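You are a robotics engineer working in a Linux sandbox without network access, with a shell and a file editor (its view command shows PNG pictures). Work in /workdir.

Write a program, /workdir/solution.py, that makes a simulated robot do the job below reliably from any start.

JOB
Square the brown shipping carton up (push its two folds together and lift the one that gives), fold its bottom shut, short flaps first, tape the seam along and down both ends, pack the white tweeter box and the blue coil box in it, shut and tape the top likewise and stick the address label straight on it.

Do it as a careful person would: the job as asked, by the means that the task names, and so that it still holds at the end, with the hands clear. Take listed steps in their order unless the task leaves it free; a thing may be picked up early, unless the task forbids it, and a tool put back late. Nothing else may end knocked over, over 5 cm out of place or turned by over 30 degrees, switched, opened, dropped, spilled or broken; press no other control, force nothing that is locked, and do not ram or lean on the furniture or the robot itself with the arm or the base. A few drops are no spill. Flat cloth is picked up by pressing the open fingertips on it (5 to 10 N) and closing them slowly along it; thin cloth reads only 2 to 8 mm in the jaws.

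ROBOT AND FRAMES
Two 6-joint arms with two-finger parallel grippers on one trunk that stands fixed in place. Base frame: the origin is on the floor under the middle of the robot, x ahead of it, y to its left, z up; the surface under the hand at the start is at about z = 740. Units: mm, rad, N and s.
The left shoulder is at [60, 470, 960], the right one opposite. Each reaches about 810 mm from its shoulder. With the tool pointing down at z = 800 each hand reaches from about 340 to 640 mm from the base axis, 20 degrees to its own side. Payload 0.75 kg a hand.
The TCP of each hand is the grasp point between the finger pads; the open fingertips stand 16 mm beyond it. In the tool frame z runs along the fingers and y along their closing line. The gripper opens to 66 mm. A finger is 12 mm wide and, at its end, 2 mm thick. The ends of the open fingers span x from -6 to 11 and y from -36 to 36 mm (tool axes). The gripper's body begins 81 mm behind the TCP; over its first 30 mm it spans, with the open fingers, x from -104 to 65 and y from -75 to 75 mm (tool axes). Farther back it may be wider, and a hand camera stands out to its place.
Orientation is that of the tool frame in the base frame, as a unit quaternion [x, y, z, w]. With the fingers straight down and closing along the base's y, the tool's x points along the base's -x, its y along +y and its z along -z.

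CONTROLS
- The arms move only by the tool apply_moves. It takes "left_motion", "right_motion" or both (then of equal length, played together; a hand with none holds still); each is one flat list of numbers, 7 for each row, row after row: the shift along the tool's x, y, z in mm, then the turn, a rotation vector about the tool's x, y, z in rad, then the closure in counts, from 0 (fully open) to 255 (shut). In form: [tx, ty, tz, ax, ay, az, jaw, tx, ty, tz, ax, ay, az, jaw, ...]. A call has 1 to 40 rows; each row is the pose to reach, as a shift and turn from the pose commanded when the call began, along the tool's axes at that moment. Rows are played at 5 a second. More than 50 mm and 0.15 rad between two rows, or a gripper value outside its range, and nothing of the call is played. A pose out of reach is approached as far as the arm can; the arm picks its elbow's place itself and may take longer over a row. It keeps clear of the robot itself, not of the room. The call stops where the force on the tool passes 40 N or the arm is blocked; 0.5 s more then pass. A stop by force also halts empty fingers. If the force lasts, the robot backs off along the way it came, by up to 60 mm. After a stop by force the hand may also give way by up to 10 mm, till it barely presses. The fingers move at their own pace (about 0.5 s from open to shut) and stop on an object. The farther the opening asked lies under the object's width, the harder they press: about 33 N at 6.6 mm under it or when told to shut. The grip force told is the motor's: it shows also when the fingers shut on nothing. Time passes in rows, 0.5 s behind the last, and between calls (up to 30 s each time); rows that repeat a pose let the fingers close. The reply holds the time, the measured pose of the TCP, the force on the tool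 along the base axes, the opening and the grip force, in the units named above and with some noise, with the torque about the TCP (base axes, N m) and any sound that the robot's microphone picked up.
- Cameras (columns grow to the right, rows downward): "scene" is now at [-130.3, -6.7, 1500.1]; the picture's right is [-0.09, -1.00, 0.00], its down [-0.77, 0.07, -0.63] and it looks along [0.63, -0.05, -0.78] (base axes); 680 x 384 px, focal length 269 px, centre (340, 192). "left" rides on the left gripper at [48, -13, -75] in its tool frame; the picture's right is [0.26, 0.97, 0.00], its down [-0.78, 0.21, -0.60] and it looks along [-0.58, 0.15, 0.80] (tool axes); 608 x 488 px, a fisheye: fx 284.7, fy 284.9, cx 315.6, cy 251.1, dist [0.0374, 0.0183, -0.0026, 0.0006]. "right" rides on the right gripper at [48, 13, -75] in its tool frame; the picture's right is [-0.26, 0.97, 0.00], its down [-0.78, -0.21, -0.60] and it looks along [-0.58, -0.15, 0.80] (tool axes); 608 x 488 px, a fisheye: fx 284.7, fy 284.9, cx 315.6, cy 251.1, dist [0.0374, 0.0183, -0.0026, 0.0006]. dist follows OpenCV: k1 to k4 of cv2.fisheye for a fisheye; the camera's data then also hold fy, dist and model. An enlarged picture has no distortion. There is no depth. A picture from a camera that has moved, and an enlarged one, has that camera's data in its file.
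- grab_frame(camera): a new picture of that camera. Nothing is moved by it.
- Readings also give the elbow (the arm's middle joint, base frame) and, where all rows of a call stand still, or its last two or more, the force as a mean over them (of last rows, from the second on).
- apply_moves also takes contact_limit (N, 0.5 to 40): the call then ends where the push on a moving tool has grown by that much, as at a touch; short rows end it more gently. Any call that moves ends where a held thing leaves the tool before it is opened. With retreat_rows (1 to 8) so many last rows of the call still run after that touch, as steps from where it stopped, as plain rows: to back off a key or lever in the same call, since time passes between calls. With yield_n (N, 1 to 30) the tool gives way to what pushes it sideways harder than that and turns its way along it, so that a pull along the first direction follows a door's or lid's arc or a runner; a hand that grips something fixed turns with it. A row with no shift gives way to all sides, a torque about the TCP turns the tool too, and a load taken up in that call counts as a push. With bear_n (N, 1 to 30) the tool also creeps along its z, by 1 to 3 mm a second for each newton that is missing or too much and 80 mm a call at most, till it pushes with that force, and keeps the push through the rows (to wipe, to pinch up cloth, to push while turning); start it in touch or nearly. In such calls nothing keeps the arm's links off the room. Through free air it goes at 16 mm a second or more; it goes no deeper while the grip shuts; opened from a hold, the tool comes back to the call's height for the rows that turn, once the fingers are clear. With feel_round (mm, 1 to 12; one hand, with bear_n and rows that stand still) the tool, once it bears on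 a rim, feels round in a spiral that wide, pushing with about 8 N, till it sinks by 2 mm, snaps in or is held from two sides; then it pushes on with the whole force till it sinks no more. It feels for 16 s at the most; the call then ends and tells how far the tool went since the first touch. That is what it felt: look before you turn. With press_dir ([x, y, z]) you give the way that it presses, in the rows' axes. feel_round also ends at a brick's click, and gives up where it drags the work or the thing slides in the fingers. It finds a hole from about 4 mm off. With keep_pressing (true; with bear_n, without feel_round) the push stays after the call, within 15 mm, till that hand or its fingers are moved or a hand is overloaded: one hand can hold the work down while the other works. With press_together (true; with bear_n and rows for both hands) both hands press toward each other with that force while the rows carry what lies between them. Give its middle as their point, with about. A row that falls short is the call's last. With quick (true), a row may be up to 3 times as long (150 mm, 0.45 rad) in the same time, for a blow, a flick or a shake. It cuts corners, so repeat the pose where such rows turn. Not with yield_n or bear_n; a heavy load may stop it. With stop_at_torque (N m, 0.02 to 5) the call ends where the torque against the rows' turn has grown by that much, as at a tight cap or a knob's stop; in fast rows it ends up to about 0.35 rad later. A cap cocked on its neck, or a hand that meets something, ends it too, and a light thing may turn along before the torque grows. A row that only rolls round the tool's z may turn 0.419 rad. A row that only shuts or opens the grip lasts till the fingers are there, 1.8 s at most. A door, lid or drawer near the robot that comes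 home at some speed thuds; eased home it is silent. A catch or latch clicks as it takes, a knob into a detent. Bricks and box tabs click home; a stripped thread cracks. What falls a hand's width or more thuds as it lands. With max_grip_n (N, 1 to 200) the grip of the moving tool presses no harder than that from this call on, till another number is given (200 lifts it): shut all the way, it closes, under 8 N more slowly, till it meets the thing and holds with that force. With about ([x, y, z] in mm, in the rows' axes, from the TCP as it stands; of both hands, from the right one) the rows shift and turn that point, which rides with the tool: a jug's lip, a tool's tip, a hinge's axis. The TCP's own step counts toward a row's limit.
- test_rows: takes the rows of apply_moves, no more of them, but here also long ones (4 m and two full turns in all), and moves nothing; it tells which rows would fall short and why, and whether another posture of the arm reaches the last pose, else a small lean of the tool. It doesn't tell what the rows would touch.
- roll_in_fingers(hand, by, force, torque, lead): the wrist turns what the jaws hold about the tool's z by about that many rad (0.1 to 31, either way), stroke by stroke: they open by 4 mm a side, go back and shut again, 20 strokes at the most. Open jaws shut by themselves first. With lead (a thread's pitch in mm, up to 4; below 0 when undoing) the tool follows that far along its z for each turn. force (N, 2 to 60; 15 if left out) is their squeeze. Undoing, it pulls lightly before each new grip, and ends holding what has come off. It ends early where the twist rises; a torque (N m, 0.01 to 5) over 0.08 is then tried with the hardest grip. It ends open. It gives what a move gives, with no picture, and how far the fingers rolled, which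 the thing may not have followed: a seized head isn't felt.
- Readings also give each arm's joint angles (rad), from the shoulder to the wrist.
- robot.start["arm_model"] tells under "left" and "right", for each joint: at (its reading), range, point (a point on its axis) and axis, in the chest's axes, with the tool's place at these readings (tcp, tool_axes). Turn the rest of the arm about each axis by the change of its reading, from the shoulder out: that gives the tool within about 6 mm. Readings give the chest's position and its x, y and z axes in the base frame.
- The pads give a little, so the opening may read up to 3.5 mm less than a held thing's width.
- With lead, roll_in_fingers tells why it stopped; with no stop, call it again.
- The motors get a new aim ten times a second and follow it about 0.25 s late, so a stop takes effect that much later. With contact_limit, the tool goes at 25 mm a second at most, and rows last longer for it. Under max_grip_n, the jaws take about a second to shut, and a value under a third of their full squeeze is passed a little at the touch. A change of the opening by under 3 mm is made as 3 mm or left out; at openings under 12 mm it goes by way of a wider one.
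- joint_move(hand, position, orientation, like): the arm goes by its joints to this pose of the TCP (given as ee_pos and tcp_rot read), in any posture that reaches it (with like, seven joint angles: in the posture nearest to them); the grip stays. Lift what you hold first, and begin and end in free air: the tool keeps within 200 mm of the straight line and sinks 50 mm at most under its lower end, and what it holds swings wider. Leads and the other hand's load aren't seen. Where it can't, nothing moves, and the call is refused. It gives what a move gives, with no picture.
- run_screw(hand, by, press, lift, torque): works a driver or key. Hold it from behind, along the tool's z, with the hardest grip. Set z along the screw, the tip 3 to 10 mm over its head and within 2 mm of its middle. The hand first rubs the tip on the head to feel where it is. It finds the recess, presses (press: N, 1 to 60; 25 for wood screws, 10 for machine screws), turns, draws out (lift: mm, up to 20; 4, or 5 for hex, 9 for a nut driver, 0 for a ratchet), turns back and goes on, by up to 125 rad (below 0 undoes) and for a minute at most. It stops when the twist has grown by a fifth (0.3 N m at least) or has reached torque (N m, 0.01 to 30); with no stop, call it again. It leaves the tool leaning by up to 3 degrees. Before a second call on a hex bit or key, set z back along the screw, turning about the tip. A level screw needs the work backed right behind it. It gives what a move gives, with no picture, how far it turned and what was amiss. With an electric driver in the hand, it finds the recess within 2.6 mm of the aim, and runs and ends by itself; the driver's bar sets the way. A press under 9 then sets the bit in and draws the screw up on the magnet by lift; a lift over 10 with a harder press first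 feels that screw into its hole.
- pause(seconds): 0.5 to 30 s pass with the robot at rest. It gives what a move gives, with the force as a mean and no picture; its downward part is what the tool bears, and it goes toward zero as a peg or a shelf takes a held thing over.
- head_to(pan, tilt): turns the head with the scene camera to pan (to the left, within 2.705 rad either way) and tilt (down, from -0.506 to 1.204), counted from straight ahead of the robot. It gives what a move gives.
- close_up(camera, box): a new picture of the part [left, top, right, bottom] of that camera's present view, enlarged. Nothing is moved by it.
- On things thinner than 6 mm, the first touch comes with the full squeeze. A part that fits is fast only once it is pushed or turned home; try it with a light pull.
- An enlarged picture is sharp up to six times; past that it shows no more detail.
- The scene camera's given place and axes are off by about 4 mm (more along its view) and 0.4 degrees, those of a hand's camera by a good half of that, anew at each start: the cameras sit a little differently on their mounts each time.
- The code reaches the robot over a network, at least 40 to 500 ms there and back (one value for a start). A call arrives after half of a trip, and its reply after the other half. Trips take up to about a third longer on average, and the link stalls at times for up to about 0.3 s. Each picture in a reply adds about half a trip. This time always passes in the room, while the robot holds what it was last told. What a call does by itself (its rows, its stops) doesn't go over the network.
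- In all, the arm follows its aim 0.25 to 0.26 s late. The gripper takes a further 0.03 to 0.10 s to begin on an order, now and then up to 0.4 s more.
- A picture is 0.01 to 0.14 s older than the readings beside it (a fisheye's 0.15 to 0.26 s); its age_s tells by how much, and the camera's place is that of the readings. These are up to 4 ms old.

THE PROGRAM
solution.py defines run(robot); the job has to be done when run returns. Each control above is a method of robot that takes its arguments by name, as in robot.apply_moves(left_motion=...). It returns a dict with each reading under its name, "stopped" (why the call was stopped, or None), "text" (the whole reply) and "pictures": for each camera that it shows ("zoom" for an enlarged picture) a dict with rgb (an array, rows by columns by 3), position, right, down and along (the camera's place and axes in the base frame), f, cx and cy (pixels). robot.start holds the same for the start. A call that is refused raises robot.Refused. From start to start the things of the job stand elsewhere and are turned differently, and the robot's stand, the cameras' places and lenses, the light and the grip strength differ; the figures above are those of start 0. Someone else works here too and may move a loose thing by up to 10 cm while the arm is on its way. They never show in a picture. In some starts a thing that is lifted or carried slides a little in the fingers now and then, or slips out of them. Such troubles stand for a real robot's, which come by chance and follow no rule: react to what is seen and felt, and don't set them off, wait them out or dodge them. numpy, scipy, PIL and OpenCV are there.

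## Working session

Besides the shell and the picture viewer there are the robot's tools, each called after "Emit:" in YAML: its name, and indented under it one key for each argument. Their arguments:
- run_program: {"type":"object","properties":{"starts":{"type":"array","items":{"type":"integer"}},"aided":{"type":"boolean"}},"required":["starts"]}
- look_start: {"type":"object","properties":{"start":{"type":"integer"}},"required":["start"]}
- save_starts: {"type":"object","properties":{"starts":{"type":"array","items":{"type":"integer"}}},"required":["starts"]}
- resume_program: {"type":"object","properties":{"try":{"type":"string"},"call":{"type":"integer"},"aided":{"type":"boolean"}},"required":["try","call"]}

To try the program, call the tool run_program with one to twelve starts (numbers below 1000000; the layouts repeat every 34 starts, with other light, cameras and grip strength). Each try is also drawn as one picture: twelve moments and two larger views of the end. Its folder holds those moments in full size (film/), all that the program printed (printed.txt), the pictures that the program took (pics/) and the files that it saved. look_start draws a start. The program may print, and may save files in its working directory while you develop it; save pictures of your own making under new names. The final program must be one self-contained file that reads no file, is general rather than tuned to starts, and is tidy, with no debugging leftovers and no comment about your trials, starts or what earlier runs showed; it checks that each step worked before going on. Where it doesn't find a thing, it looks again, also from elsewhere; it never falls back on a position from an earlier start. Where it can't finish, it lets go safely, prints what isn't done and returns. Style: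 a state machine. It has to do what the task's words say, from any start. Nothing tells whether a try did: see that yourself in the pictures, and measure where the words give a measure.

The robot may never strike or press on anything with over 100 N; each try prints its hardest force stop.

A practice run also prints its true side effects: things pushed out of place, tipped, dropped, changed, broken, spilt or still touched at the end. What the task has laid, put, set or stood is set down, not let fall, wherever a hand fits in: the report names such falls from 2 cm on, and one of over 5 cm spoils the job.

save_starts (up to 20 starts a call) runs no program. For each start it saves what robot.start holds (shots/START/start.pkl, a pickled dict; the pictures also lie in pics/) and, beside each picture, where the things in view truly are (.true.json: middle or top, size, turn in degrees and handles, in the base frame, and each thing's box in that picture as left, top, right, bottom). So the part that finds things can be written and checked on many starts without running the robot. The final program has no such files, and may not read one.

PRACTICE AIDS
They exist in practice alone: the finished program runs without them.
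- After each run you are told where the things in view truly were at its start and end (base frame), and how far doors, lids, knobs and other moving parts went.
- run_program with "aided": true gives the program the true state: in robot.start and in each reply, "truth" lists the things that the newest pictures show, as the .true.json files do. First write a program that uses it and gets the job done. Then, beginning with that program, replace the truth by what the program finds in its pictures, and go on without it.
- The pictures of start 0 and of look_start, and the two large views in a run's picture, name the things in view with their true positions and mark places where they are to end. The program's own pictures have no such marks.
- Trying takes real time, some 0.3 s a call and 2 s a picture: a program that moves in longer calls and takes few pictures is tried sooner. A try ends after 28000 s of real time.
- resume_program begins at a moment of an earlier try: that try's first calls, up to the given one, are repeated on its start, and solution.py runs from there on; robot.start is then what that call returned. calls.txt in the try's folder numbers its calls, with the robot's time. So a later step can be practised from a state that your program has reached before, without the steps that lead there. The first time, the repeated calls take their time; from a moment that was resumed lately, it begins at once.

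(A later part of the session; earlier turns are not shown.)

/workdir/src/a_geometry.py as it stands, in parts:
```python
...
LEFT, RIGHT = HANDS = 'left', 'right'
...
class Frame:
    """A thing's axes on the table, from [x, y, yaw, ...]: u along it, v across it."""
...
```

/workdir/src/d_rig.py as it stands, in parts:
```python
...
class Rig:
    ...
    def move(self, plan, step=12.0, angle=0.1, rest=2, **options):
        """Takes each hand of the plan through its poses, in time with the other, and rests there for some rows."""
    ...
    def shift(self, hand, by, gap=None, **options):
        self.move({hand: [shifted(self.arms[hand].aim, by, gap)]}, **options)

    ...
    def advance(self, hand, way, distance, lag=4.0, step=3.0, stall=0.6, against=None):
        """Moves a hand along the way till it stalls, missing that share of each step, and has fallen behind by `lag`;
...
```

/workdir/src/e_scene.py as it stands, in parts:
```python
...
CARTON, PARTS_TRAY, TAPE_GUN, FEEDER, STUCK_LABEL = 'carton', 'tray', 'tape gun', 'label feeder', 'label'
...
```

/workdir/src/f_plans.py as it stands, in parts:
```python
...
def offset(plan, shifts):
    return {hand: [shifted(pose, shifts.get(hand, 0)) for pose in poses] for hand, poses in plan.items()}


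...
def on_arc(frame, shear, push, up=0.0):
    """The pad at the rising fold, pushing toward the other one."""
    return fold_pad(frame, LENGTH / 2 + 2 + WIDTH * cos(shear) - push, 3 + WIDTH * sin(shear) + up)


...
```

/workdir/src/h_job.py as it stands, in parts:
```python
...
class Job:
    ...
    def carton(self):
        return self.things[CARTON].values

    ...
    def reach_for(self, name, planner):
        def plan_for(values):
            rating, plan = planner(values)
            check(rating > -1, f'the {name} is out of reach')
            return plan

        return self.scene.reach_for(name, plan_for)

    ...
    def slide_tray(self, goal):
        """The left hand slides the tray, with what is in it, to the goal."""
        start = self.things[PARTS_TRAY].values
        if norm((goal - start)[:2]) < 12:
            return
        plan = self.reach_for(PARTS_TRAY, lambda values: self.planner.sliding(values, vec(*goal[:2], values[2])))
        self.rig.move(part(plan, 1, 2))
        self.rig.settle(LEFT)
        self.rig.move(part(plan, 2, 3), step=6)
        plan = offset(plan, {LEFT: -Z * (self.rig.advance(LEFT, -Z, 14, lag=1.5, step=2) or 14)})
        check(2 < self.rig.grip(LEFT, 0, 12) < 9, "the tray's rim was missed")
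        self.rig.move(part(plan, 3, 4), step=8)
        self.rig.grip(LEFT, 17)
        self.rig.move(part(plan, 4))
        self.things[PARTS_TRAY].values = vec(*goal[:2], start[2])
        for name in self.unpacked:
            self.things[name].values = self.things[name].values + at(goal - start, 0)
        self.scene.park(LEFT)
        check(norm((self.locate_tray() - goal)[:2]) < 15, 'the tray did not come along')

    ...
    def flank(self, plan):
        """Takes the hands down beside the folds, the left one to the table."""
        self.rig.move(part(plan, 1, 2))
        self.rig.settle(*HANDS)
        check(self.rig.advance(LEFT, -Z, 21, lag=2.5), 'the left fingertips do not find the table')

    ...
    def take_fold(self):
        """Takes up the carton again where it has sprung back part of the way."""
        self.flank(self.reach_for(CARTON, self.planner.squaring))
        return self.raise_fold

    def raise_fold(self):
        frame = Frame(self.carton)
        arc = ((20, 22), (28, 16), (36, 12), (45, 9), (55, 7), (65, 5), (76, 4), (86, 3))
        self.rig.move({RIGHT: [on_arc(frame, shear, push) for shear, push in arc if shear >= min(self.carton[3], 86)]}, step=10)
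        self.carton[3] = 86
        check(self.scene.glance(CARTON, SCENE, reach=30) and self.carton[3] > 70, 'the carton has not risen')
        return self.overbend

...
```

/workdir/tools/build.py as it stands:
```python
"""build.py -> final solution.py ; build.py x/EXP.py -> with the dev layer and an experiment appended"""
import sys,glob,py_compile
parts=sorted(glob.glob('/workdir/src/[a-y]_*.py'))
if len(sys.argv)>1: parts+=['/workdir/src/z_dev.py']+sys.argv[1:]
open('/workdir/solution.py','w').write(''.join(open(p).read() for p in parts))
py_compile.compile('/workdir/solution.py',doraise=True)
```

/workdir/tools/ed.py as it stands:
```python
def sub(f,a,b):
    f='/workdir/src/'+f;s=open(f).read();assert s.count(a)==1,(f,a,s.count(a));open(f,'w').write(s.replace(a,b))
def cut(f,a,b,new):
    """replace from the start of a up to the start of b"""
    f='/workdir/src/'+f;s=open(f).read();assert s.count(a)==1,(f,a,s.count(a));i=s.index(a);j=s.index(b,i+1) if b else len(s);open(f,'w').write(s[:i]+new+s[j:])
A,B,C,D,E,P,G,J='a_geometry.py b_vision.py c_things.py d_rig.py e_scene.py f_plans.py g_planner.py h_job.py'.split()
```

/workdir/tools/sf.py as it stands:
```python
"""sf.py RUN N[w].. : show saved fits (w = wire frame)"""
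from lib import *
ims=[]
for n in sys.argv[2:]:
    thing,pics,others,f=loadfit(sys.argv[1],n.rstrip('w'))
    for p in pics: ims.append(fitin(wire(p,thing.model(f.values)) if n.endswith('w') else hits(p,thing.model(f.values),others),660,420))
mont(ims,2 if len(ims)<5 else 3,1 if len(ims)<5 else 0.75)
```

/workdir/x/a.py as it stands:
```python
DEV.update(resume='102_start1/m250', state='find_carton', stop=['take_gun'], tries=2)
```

Emit:
resume_program:
  try: "102_start1"
  call: 250
  aided: true

```text
start 1: the program ran to its end; ended at 649 s after 59 calls; force stops 1, the hardest at 43 N; side effects: ship tray was pushed out of place; picture: runs/104_start1/film.png
truly, at the start (base frame, mm): brown shipping carton middle [382.0, -320.0, 742.0], turned 16.0 degrees; white tweeter box middle [317.0, 2.0, 769.0], turned -77.0 degrees; brown shipping carton inside top [394.0, -363.0, 818.0], turned 16.0 degrees; blue coil box middle [341.0, -84.0, 765.0], turned -73.0 degrees; address label middle [487.0, 66.0, 815.0], turned -92.0 degrees; orange parts tray middle [329.0, -41.0, 746.0], turned -75.0 degrees; brown shipping carton left top flap middle [325.0, -248.0, 748.0], turned to 0.0 degrees (shut 90.0, open 0.0); brown shipping carton front top flap middle [357.0, -234.0, 742.0], turned to 0.0 degrees (shut 90.0, open 0.0); label feeder middle [513.0, 65.0, 777.0], turned -92.0 degrees; brown shipping carton back top flap middle [502.0, -193.0, 751.0], turned to 0.0 degrees (shut 90.0, open 0.0); brown shipping carton left bottom flap middle [371.0, -411.0, 748.0], turned to 0.0 degrees (shut 90.0, open 0.0); brown shipping carton front bottom flap middle [406.0, -405.0, 742.0], turned to 0.0 degrees (shut 90.0, open 0.0); brown shipping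 carton left wall middle [348.0, -329.0, 748.0], turned to 2.0 degrees (shut 90.0, open 0.0); brown shipping carton back bottom flap middle [550.0, -364.0, 751.0], turned to 0.0 degrees (shut 90.0, open 0.0); brown shipping carton back wall middle [526.0, -279.0, 751.0], turned to 178.0 degrees (shut 90.0, open 0.0); red tape gun middle [479.0, -657.0, 769.0], turned 0.0 degrees
truly, at the end (base frame, mm): brown shipping carton middle [346.0, -235.0, 742.0], turned -81.0 degrees; white tweeter box middle [311.0, 151.0, 769.0], turned -77.0 degrees; brown shipping carton inside top [302.0, -241.0, 818.0], turned -81.0 degrees; blue coil box middle [334.0, 63.0, 765.0], turned -74.0 degrees; address label middle [487.0, 66.0, 815.0], turned -92.0 degrees; orange parts tray middle [323.0, 107.0, 746.0], turned -76.0 degrees; red tape gun middle [479.0, -657.0, 769.0], turned 0.0 degrees; label feeder middle [513.0, 65.0, 777.0], turned -92.0 degrees; brown shipping carton right bottom flap middle [287.0, -417.0, 786.0], turned to -0.1 degrees (shut 90.0, open 0.0); brown shipping carton back bottom flap middle [276.0, -368.0, 833.0], turned to 0.5 degrees (shut 90.0, open 0.0); lid middle [-130.0, -730.0, 973.0], turned 90.0 degrees; brown shipping carton right wall middle [371.0, -405.0, 786.0], turned to 35.8 degrees (shut 90.0, open 0.0); brown shipping carton back wall middle [364.0, -355.0, 833.0], turned to 144.2 degrees (shut 90.0, open 0.0)
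truly, parts that move: brown shipping carton left top flap turns from 90 (shut) to 0 (open) degrees: 0 at the start, 0 to 0.4 on the way, 0.2 at the end; brown shipping carton front top flap turns from 90 (shut) to 0 (open) degrees: 0 at the start, 0 to 0 on the way, -0 at the end; brown shipping carton back top flap turns from 90 (shut) to 0 (open) degrees: 0 at the start, 0 to 0.1 on the way, 0.1 at the end; brown shipping carton left bottom flap turns from 90 (shut) to 0 (open) degrees: 0 at the start, 0 to 0.1 on the way, 0.1 at the end; brown shipping carton front bottom flap turns from 90 (shut) to 0 (open) degrees: 0 at the start, 0 to 0.6 on the way, 0.5 at the end; brown shipping carton left wall turns from 90 (shut) to 0 (open) degrees: 2 at the start, 2 to 90.4 on the way, 35.8 at the end; brown shipping carton back bottom flap turns from 90 (shut) to 0 (open) degrees: 0 at the start, 0 to 0.5 on the way, 0.5 at the end; brown shipping carton back wall turns from 90 (shut) to 0 (open) degrees: 178 at the start, 89.6 to 178 on the way, 144.2 at the end
find_carton 250 | take_fold 254 | raise_fold 267 | raise_fold: the carton has not risen
find_carton 271 | take_fold 275 | raise_fold 289 | raise_fold: the carton has not risen
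tidy_up 293 | Not done: square the carton, shut the bottom, pack the boxes, shut the top, stick the label on straight, put the tray back.
calls 309
```

```bash
cd /workdir; head -28 runs/104_start1/log.txt | cut -c1-150; tail -8 runs/104_start1/log.txt | cut -c1-150; python3 tools/sf.py 104 269
```

```text
STATE find_carton 250 t=510
  m 251 l 242,228,1022 lag 2,-2,-2 g12 F6,-11,2
  m 252 r 301,-733,1042 lag 0,7,-2 g66 F-7,8,-5
  see 254 carton 432,-317,-82 0.35/85 bw=143 lw=37 C 346,-218,742 y-83 t0 I 302,-224,819
  see 254 carton 346,-219,-83,38 0.99/170 
  see 254 carton 345,-219,-83,38 1.00/171 
  see 254 carton 300,-253,-59,83 0.19/32 
STATE take_fold 254 t=0
  see 255 carton 346,-219,-83,38 1.00/171  C 346,-218,742 y-83 t0 I 302,-224,819
  m 256 l 318,-88,823 lag -1,-1,-7 g0 F-5,15,4
  m 257 r 372,-422,930 lag 0,2,0 g66 F13,-2,-1
  see 260 carton 346,-219,-83,38 1.00/272 bw=143 lw=37 rw=37 C 346,-218,742 y-83 t0 I 302,-224,819
  m 261 l 320,-104,745 lag -1,-1,-4 g0 F-4,16,7 r 373,-421,851 lag 2,3,2 g66 F3,1,6
  m 262 l 319,-107,748 lag -2,-4,-1 g0 F4,-15,-9 r 372,-421,849 lag 0,3,0 g66 F1,-1,7
  m 263 l 320,-103,747 lag -1,-1,-2 g0 F4,-12,-10 r 372,-422,849 lag 0,2,-0 g66 F2,0,5
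  m 264 l 322,-103,750 lag 0,-0,1 g0 F7,-20,-8 r 372,-424,848 lag -0,-0,-1 g66 F2,-1,6
  adv 267 9.0 l 322,-103,744 lag 1,-1,4 F-8,15,10
STATE raise_fold 267 t=551
  m 268 r 357,-307,902 lag -0,-1,1 g66 F-11,-4,-1
  see 269 carton 346,-222,-82,86 0.17/20 bw=143 lw=37 rw=37 C 346,-218,742 y-83 t0 I 302,-224,819
  m 270 l 323,-107,747 lag -1,-4,3 g12 F-0,-1,-4 r 357,-309,902 lag 0,-1,0 g66 F6,2,-2
  m 271 l 310,-85,798 lag 2,1,2 g12 F6,-16,-8 r 356,-319,960 lag -2,-2,-1 g66 F2,2,-9
STATE find_carton 271 t=559
  m 272 l 240,230,1021 lag 1,0,-3 g12 F6,-10,3
  m 273 r 303,-734,1041 lag 3,5,-3 g66 F-7,10,-7
  see 275 carton 432,-324,-82 0.34/81 bw=143 lw=37 rw=37 C 346,-224,742 y-82 t0 I 302,-230,819
  see 275 carton 346,-225,-82,37 0.99/173 
  see 275 carton 346,-225,-82,37 0.99/172 
  see 298 tray 324,106,-256 0.86/92 
  m 299 l 302,190,765 lag -1,-4,0 g17 F2,-0,7
  m 300 l 300,191,765 lag -2,-4,-0 g17 F7,-6,-6
  m 301 l 303,193,765 lag 1,-1,-0 g17 F7,-7,-7
  m 302 l 301,194,750 lag -1,-0,-2 g17 F-0,1,6
  adv 307 10 l 301,194,743 lag -1,-0,1 F-3,4,12
  m 308 l 302,192,743 lag 0,-3,1 g10 F-4,4,17
  m 309 l 240,232,1021 lag -0,2,-3 g0 F1,-1,-9
```

```bash
cd /workdir/tools; python3 - <<'E'
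from ed import *
sub(J,'''        plan = offset(plan, {LEFT: -Z * (self.rig.advance(LEFT, -Z, 14, lag=1.5, step=2) or 14)})
''','''        plan = offset(plan, {LEFT: Z * (3 - (self.rig.advance(LEFT, -Z, 14, lag=1.5, step=2) or 14))})
        self.rig.shift(LEFT, Z * 4.5)
''')
sub(J,'''        self.flank(self.reach_for(CARTON, self.planner.squaring))
''','''        self.flank(self.reach_for(CARTON, self.planner.squaring))
        self.rig.move({RIGHT: [on_arc(Frame(self.carton), self.carton[3], push, -5) for push in (-8, 12)]}, step=4)
''')
sub(J,"if shear >= min(self.carton[3], 86)]","if shear >= min(self.carton[3] + 5, 86)]")
E
cd ..; python3 tools/build.py x/a.py
```

```text
(no output)
```

Emit:
resume_program:
  try: "102_start1"
  call: 250
  aided: true

```text
start 1: the program ran to its end; ended at 820 s after 101 calls; force stops 0; side effects: ship tray was pushed out of place; ship carton back bottom is still touched; ship carton front bottom is still touched; picture: runs/105_start1/film.png
truly, at the start (base frame, mm): brown shipping carton middle [382.0, -320.0, 742.0], turned 16.0 degrees; white tweeter box middle [317.0, 2.0, 769.0], turned -77.0 degrees; brown shipping carton inside top [394.0, -363.0, 818.0], turned 16.0 degrees; blue coil box middle [341.0, -84.0, 765.0], turned -73.0 degrees; address label middle [487.0, 66.0, 815.0], turned -92.0 degrees; orange parts tray middle [329.0, -41.0, 746.0], turned -75.0 degrees; brown shipping carton left top flap middle [325.0, -248.0, 748.0], turned to 0.0 degrees (shut 90.0, open 0.0); brown shipping carton front top flap middle [357.0, -234.0, 742.0], turned to 0.0 degrees (shut 90.0, open 0.0); label feeder middle [513.0, 65.0, 777.0], turned -92.0 degrees; brown shipping carton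 back top flap middle [502.0, -193.0, 751.0], turned to 0.0 degrees (shut 90.0, open 0.0); brown shipping carton left bottom flap middle [371.0, -411.0, 748.0], turned to 0.0 degrees (shut 90.0, open 0.0); brown shipping carton front bottom flap middle [406.0, -405.0, 742.0], turned to 0.0 degrees (shut 90.0, open 0.0); brown shipping carton left wall middle [348.0, -329.0, 748.0], turned to 2.0 degrees (shut 90.0, open 0.0); brown shipping carton back bottom flap middle [550.0, -364.0, 751.0], turned to 0.0 degrees (shut 90.0, open 0.0); brown shipping carton back wall middle [526.0, -279.0, 751.0], turned to 178.0 degrees (shut 90.0, open 0.0); red tape gun middle [479.0, -657.0, 769.0], turned 0.0 degrees
truly, at the end (base frame, mm): brown shipping carton middle [280.0, -148.0, 866.0], turned -98.0 degrees; white tweeter box middle [313.0, 152.0, 769.0], turned -78.0 degrees; brown shipping carton inside top [356.0, -159.0, 911.0], turned -98.0 degrees; blue coil box middle [335.0, 62.0, 765.0], turned -74.0 degrees; address label middle [487.0, 66.0, 815.0], turned -92.0 degrees; brown shipping carton left bottom flap middle [365.0, -89.0, 913.0], turned to 90.3 degrees (shut 90.0, open 0.0); brown shipping carton left wall middle [371.0, -51.0, 866.0], turned to 87.7 degrees (shut 90.0, open 0.0); brown shipping carton front bottom flap middle [318.0, -153.0, 917.0], turned to 90.3 degrees (shut 90.0, open 0.0); brown shipping carton back bottom flap middle [393.0, -170.0, 917.0], turned to 90.0 degrees (shut 90.0, open 0.0); brown shipping carton right bottom flap middle [347.0, -235.0, 913.0], turned to 90.0 degrees (shut 90.0, open 0.0); brown shipping carton back wall middle [431.0, -175.0, 866.0], turned to 92.3 degrees (shut 90.0, open 0.0); brown shipping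 carton left top flap middle [371.0, -51.0, 781.0], turned to 0.2 degrees (shut 90.0, open 0.0); brown shipping carton right wall middle [340.0, -272.0, 866.0], turned to 87.7 degrees (shut 90.0, open 0.0); brown shipping carton front top flap middle [277.0, -148.0, 778.0], turned to -3.8 degrees (shut 90.0, open 0.0); brown shipping carton back top flap middle [427.0, -175.0, 778.0], turned to 5.8 degrees (shut 90.0, open 0.0); brown shipping carton right top flap middle [340.0, -272.0, 781.0], turned to -0.0 degrees (shut 90.0, open 0.0)
truly, parts that move: brown shipping carton left top flap turns from 90 (shut) to 0 (open) degrees: 0 at the start, 0 to 0.2 on the way, 0.2 at the end; brown shipping carton front top flap turns from 90 (shut) to 0 (open) degrees: 0 at the start, -3.8 to 2.6 on the way, -3.8 at the end; brown shipping carton back top flap turns from 90 (shut) to 0 (open) degrees: 0 at the start, 0 to 5.8 on the way, 5.8 at the end; brown shipping carton left bottom flap turns from 90 (shut) to 0 (open) degrees: 0 at the start, 0 to 161.1 on the way, 90.3 at the end; brown shipping carton front bottom flap turns from 90 (shut) to 0 (open) degrees: 0 at the start, 0 to 90.3 on the way, 90.3 at the end; brown shipping carton left wall turns from 90 (shut) to 0 (open) degrees: 2 at the start, 2 to 135 on the way, 87.7 at the end; brown shipping carton back bottom flap turns from 90 (shut) to 0 (open) degrees: 0 at the start, -30.5 to 90.3 on the way, 90 at the end; brown shipping carton back wall turns from 90 (shut) to 0 (open) degrees: 178 at the start, 45 to 178 on the way, 92.3 at the end
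find_carton 250 | take_fold 254 | raise_fold 269 | overbend 271 | stand_up 283 | fold_short 309 | fold_long 325 | take_gun 351 | calls 351
```

```bash
cd /workdir; sed -n '/STATE raise_fold/,$p' runs/105_start1/log.txt | cut -c1-130 | sed 's/ C .*//' | grep -v "^  m .*g66 F[^r]*$" | head -60
```

```text
STATE raise_fold 269 t=555
  see 271 carton 350,-219,-81,79 0.97/115 bw=101 lw=79 rw=79
STATE overbend 271 t=0
  adv 275 8 r 366,-322,898 lag 9,-16,6 F6,-16,27
  m 276 l 321,-94,745 lag 2,-1,0 g0 F6,-17,-10
  m 277 l 239,228,1022 lag -1,-1,-2 g0 F7,-10,2
  see 283 carton 347,-219,-81,93 1.00/118 bw=87 lw=93 rw=93
STATE stand_up 283 t=0
  see 284 carton 347,-219,-81,93 1.00/118 bw=87 lw=93 rw=93
  see 287 carton 347,-218,-81,92 0.96/178 bw=87 lw=93 rw=93
  m 291 r 260,-230,919 lag 4,-0,3 g4 F5,2,-5
  m 292 r 436,-159,994 lag 1,3,0 g2 F22,15,5
  adv 304 48 r 439,-160,965 lag 3,2,19 F9,4,23
  m 305 r 436,-159,950 lag 1,3,4 g30 F-4,-3,2
  m 306 r 433,-162,1026 lag -2,0,5 g30 F-18,-13,-9
  m 308 r 304,-736,1043 lag 4,4,-1 g30 F10,-11,5
  see 309 carton 358,-156,-92,90,4,-1,0,-12 0.92/183 bb=-10 bw=91 lw=89 rw=89
STATE fold_short 309 t=0
  see 310 carton 358,-156,-92,90,4,-1,0,-12 0.90/175 bb=-10 lw=89
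  see 311 carton 358,-156,-92,89,4,-1,0,-12 0.90/177 bb=-10 lw=89
  see 316 carton 356,-156,-91,89,2,-1,0,-14 0.92/320 bb=-10 bw=91 ft=2 lw=89 rw=89
  ! 322 stopped in row 3 (left hand): the held thing left the tool; the commanded pose is now the measured one
  m 322 l 379,-56,867 lag 0,0,0 g28 F4,-6,1 r 372,-257,877 lag 0,0,0 g28 F2,2,2
  ! 323 stopped in row 3 (right hand): the held thing left the tool; the commanded pose is now the measured one
  m 323 l 376,-50,865 lag 0,0,0 g21 F6,-8,3 r 368,-258,880 lag 0,0,0 g19 F1,2,1
STATE fold_long 325 t=771
  see 326 carton 356,-152,-92,88,90,90,1,-13 0.93/128 bb=-10 bw=93 lb=97 lw=87 rb=98 rw=87
  m 327 l 254,-101,1036 lag 2,-0,3 g0 F7,-14,1
  m 328 r 463,-94,1035 lag -1,0,2 g0 F-6,-5,-1
  see 331 carton 356,-152,-92,87,90,90,0,-13 0.83/230 bb=-10 bw=93 lb=97 lw=87 rb=98 rw=87
  m 332 l 251,-101,977 lag -0,-1,1 g0 F1,-1,6 r 464,-93,980 lag -1,1,4 g0 F2,1,7
  m 333 r 463,-91,976 lag -1,3,-0 g0 F2,-0,6
  m 334 r 461,-92,976 lag -3,2,0 g0 F14,10,-2
  m 335 r 462,-94,976 lag -2,0,-0 g0 F16,11,1
  m 336 l 332,-109,932 lag -2,-5,14 g0 F3,-5,11 r 382,-92,922 lag 0,-1,4 g0 F-0,-2,10
  adv 341 15.0 l 333,-108,921 lag -1,-4,18 F3,-4,13
  adv 343 6.0 r 385,-93,921 lag 2,-1,8 F4,-1,17
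  see 344 carton 350,-156,-97,90,90,90,90,90 0.95/84 bb=90 bt=4 bw=90 fb=90 ft=-2 lb=90 lw=90 rb=90 rw=90
  m 345 r 372,-158,920 lag -2,2,8 g0 F11,10,1
  m 346 l 353,-81,922 lag -8,-7,8 g48 F-12,9,4
  adv 350 12.0 l 357,-82,920 lag -4,-7,18 F4,-4,17
  m 351 r 370,-190,1002 lag 0,0,0 g0 F2,2,-9
STATE take_gun 351 t=820
```

```bash
cd /workdir && cat x/full.py && python3 tools/build.py x/full.py && wc -l solution.py src/* && ls runs | tail -5
```

```text
DEV.update(tries=3)
  2098 solution.py
   245 src/a_geometry.py
   261 src/b_vision.py
   102 src/c_things.py
   194 src/d_rig.py
   276 src/e_scene.py
   210 src/f_plans.py
   217 src/g_planner.py
   458 src/h_job.py
   134 src/z_dev.py
  4195 total
102_start6
102_start8
103_start1
104_start1
105_start1
```

Emit:
run_program:
  starts: [1,2,5,6,11,12,15,25,24,31,19,14]
  aided: true

```text
start 1: the program ran to its end; ended at 2002 s after 866 calls; force stops 0; side effects: none; picture: runs/106_start1/film.png
truly, at the start (base frame, mm): brown shipping carton middle [382.0, -320.0, 742.0], turned 16.0 degrees; white tweeter box middle [317.0, 2.0, 769.0], turned -77.0 degrees; brown shipping carton inside top [394.0, -363.0, 818.0], turned 16.0 degrees; blue coil box middle [341.0, -84.0, 765.0], turned -73.0 degrees; address label middle [487.0, 66.0, 815.0], turned -92.0 degrees; orange parts tray middle [329.0, -41.0, 746.0], turned -75.0 degrees; brown shipping carton left top flap middle [325.0, -248.0, 748.0], turned to 0.0 degrees (shut 90.0, open 0.0); brown shipping carton front top flap middle [357.0, -234.0, 742.0], turned to 0.0 degrees (shut 90.0, open 0.0); label feeder middle [513.0, 65.0, 777.0], turned -92.0 degrees; brown shipping carton back top flap middle [502.0, -193.0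, 751.0], turned to 0.0 degrees (shut 90.0, open 0.0); brown shipping carton left bottom flap middle [371.0, -411.0, 748.0], turned to 0.0 degrees (shut 90.0, open 0.0); brown shipping carton front bottom flap middle [406.0, -405.0, 742.0], turned to 0.0 degrees (shut 90.0, open 0.0); brown shipping carton left wall middle [348.0, -329.0, 748.0], turned to 2.0 degrees (shut 90.0, open 0.0); brown shipping carton back bottom flap middle [550.0, -364.0, 751.0], turned to 0.0 degrees (shut 90.0, open 0.0); brown shipping carton back wall middle [526.0, -279.0, 751.0], turned to 178.0 degrees (shut 90.0, open 0.0); red tape gun middle [479.0, -657.0, 769.0], turned 0.0 degrees
truly, at the end (base frame, mm): brown shipping carton middle [444.0, -237.0, 792.0], turned -82.0 degrees; address label middle [344.0, -250.0, 845.0], turned -171.0 degrees; red tape gun middle [483.0, -654.0, 769.0], turned 0.0 degrees; orange parts tray middle [334.0, -40.0, 746.0], turned -77.0 degrees; label feeder middle [513.0, 65.0, 777.0], turned -92.0 degrees; lid middle [-130.0, -730.0, 973.0], turned 90.0 degrees
truly, parts that move: brown shipping carton left top flap turns from 90 (shut) to 0 (open) degrees: 0 at the start, 0 to 157.3 on the way, 90 at the end; brown shipping carton front top flap turns from 90 (shut) to 0 (open) degrees: 0 at the start, -4.2 to 90.3 on the way, 90.1 at the end; brown shipping carton back top flap turns from 90 (shut) to 0 (open) degrees: 0 at the start, -31.7 to 90.4 on the way, 90.3 at the end; brown shipping carton left bottom flap turns from 90 (shut) to 0 (open) degrees: 0 at the start, 0 to 160 on the way, 89.7 at the end; brown shipping carton front bottom flap turns from 90 (shut) to 0 (open) degrees: 0 at the start, 0 to 90.3 on the way, 90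 at the end; brown shipping carton left wall turns from 90 (shut) to 0 (open) degrees: 2 at the start, 2 to 135 on the way, 88.4 at the end; brown shipping carton back bottom flap turns from 90 (shut) to 0 (open) degrees: 0 at the start, -30.7 to 90.3 on the way, 90 at the end; brown shipping carton back wall turns from 90 (shut) to 0 (open) degrees: 178 at the start, 45 to 178 on the way, 91.6 at the end
survey 0 | make_room 60 | lay_out 85 | push_open 126 | raise_fold 156 | overbend 158 | overbend: the finger does not meet the carton
find_carton 175 | take_fold 179 | raise_fold 192 | overbend 194 | stand_up 206 | fold_short 232 | fold_long 269 | take_gun 298 | tape 307 | check_tape 328 | hold_flaps 332 | take_gun 408 | tape 417 | check_tape 438 | lay_over 442 | stand_up2 465 | pack2 492 | pack2 532 | fold_short2 550 | fold_long2 606 | take_gun2 631 | tape2 640 | check_tape2 661 | hold_flaps2 665 | take_gun2 743 | tape2 752 | check_tape2 773 | take_label2 777 | lay_label2 792 | press_label2 818 | tidy_up2 844 | The job is done.
calls 866

start 2: the program ran to its end; ended at 2077 s after 953 calls; force stops 0; side effects: none; picture: runs/106_start2/film.png
truly, at the start (base frame, mm): white tweeter box middle [444.0, 1.0, 769.0], turned 75.0 degrees; brown shipping carton inside top [434.0, -293.0, 818.0], turned -83.0 degrees; blue coil box middle [465.0, 89.0, 765.0], turned 79.0 degrees; address label middle [606.0, -27.0, 815.0], turned -103.0 degrees; brown shipping carton left bottom flap middle [390.0, -264.0, 748.0], turned to 0.0 degrees (shut 90.0, open 0.0); brown shipping carton front bottom flap middle [390.0, -299.0, 742.0], turned to 0.0 degrees (shut 90.0, open 0.0); brown shipping carton back bottom flap middle [409.0, -448.0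, 751.0], turned to 0.0 degrees (shut 90.0, open 0.0); brown shipping carton left wall middle [474.0, -253.0, 748.0], turned to 2.0 degrees (shut 90.0, open 0.0); orange parts tray middle [454.0, 45.0, 746.0], turned 77.0 degrees; brown shipping carton back wall middle [497.0, -437.0, 751.0], turned to 178.0 degrees (shut 90.0, open 0.0); brown shipping carton left top flap middle [558.0, -242.0, 748.0], turned to 0.0 degrees (shut 90.0, open 0.0); brown shipping carton front top flap middle [567.0, -277.0, 742.0], turned to 0.0 degrees (shut 90.0, open 0.0); brown shipping carton back top flap middle [585.0, -426.0, 751.0], turned to 0.0 degrees (shut 90.0, open 0.0)
truly, at the end (base frame, mm): brown shipping carton middle [449.0, -186.0, 792.0], turned -93.0 degrees; address label middle [344.0, -193.0, 845.0], turned 177.0 degrees; red tape gun middle [388.0, -652.0, 769.0], turned -59.0 degrees; lid middle [-30.0, -730.0, 973.0], turned 90.0 degrees; spray can middle [-30.0, -730.0, 889.0], turned 90.0 degrees; orange parts tray middle [457.0, 46.0, 746.0], turned 76.0 degrees; brown shipping carton left wall middle [378.0, -72.0, 792.0], turned to 88.9 degrees (shut 90.0, open 0.0); brown shipping carton left top flap middle [377.0, -110.0, 839.0], turned to 90.0 degrees (shut 90.0, open 0.0); glue bottle middle [-30.0, -930.0, 887.0], turned -180.0 degrees
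truly, parts that move: brown shipping carton left bottom flap turns from 90 (shut) to 0 (open) degrees: 0 at the start, 0 to 156.4 on the way, 89.7 at the end; brown shipping carton front bottom flap turns from 90 (shut) to 0 (open) degrees: 0 at the start, 0 to 90.3 on the way, 90 at the end; brown shipping carton back bottom flap turns from 90 (shut) to 0 (open) degrees: 0 at the start, -31.1 to 90.3 on the way, 90 at the end; brown shipping carton left wall turns from 90 (shut) to 0 (open) degrees: 2 at the start, 2 to 135 on the way, 88.9 at the end; brown shipping carton back wall turns from 90 (shut) to 0 (open) degrees: 178 at the start, 45 to 178 on the way, 91.1 at the end; brown shipping carton left top flap turns from 90 (shut) to 0 (open) degrees: 0 at the start, -1.3 to 156.9 on the way, 90 at the end; brown shipping carton front top flap turns from 90 (shut) to 0 (open) degrees: 0 at the start, -1.9 to 90.3 on the way, 90 at the end; brown shipping carton back top flap turns from 90 (shut) to 0 (open) degrees: 0 at the start, -30.8 to 90.3 on the way, 90.3 at the end
survey 0 | make_room 60 | make_room: the tray's rim was missed
make_room 78 | make_room: the tray did not come along
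make_room 106 | lay_out 133 | push_open 148 | raise_fold 182 | overbend 184 | stand_up 197 | fold_short 224 | fold_long 240 | take_gun 270 | tape 279 | tape: stopped in row 18 (right hand): the held thing left the tool; the commanded pose is now the measured one
hold_flaps 299 | take_gun 338 | tape 349 | check_tape 370 | hold_flaps 375 | take_gun 455 | tape 464 | check_tape 485 | lay_over 490 | stand_up2 535 | pack2 564 | pack2 606 | fold_short2 624 | fold_long2 682 | take_gun2 709 | tape2 718 | check_tape2 739 | hold_flaps2 744 | take_gun2 822 | tape2 836 | check_tape2 857 | take_label2 862 | lay_label2 877 | press_label2 903 | tidy_up2 932 | The job is done.
calls 953

start 5: the program ran to its end; ended at 1869 s after 822 calls; force stops 0; side effects: none; picture: runs/106_start5/film.png
truly, at the start (base frame, mm): brown shipping carton middle [470.0, -226.0, 742.0], turned -53.0 degrees; white tweeter box middle [432.0, 103.0, 769.0], turned -88.0 degrees; brown shipping carton inside top [434.0, -253.0, 818.0], turned -53.0 degrees; blue coil box middle [438.0, 13.0, 765.0], turned -84.0 degrees; address label middle [584.0, 92.0, 815.0], turned -118.0 degrees; brown shipping carton back bottom flap middle [489.0, -400.0, 751.0], turned to 0.0 degrees (shut 90.0, open 0.0); brown shipping carton front bottom flap middle [399.0, -280.0, 742.0], turned to 0.0 degrees (shut 90.0, open 0.0); brown shipping carton left bottom flap middle [381.0, -249.0, 748.0], turned to 0.0 degrees (shut 90.0, open 0.0); brown shipping carton back wall middle [560.0, -347.0, 751.0], turned to 178.0 degrees (shut 90.0, open 0.0); orange parts tray middle [435.0, 58.0, 746.0], turned -86.0 degrees; brown shipping carton left wall middle [449.0, -198.0, 748.0], turned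 to 2.0 degrees (shut 90.0, open 0.0); brown shipping carton back top flap middle [631.0, -293.0, 751.0], turned to 0.0 degrees (shut 90.0, open 0.0); brown shipping carton front top flap middle [541.0, -173.0, 742.0], turned to 0.0 degrees (shut 90.0, open 0.0); brown shipping carton left top flap middle [517.0, -147.0, 748.0], turned to 0.0 degrees (shut 90.0, open 0.0); label feeder middle [607.0, 79.0, 777.0], turned -118.0 degrees; red tape gun middle [583.0, -654.0, 769.0], turned -2.0 degrees
truly, at the end (base frame, mm): brown shipping carton middle [450.0, -182.0, 792.0], turned -93.0 degrees; address label middle [347.0, -178.0, 845.0], turned 176.0 degrees; lid middle [-30.0, -730.0, 973.0], turned 90.0 degrees; spray can middle [-30.0, -730.0, 889.0], turned 90.0 degrees; orange parts tray middle [436.0, 59.0, 746.0], turned -87.0 degrees; brown shipping carton left wall middle [379.0, -68.0, 792.0], turned to 88.0 degrees (shut 90.0, open 0.0); brown shipping carton left top flap middle [378.0, -106.0, 839.0], turned to 90.0 degrees (shut 90.0, open 0.0); red tape gun middle [580.0, -650.0, 769.0], turned -2.0 degrees; glue bottle middle [-30.0, -930.0, 887.0], turned -180.0 degrees
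truly, parts that move: brown shipping carton back bottom flap turns from 90 (shut) to 0 (open) degrees: 0 at the start, -35.7 to 90.3 on the way, 90 at the end; brown shipping carton front bottom flap turns from 90 (shut) to 0 (open) degrees: 0 at the start, 0 to 90.3 on the way, 90 at the end; brown shipping carton left bottom flap turns from 90 (shut) to 0 (open) degrees: 0 at the start, 0 to 161.9 on the way, 89.7 at the end; brown shipping carton back wall turns from 90 (shut) to 0 (open) degrees: 178 at the start, 45 to 178 on the way, 92 at the end; brown shipping carton left wall turns from 90 (shut) to 0 (open) degrees: 2 at the start, 2 to 135 on the way, 88 at the end; brown shipping carton back top flap turns from 90 (shut) to 0 (open) degrees: 0 at the start, -31.6 to 90.3 on the way, 90.3 at the end; brown shipping carton front top flap turns from 90 (shut) to 0 (open) degrees: 0 at the start, -0.8 to 90.3 on the way, 90 at the end; brown shipping carton left top flap turns from 90 (shut) to 0 (open) degrees: 0 at the start, 0 to 158 on the way, 90 at the end
survey 0 | make_room 60 | make_room: stopped in row 10 (left hand): the held thing left the tool; the commanded pose is now the measured one
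make_room 83 | lay_out 86 | push_open 98 | raise_fold 129 | overbend 131 | stand_up 144 | fold_short 170 | fold_long 208 | take_gun 233 | tape 242 | check_tape 263 | hold_flaps 267 | take_gun 344 | tape 353 | check_tape 374 | lay_over 378 | stand_up2 419 | pack2 444 | pack2 488 | fold_short2 505 | fold_short: stopped in row 17 (left hand): the held thing left the tool; the commanded pose is now the measured one
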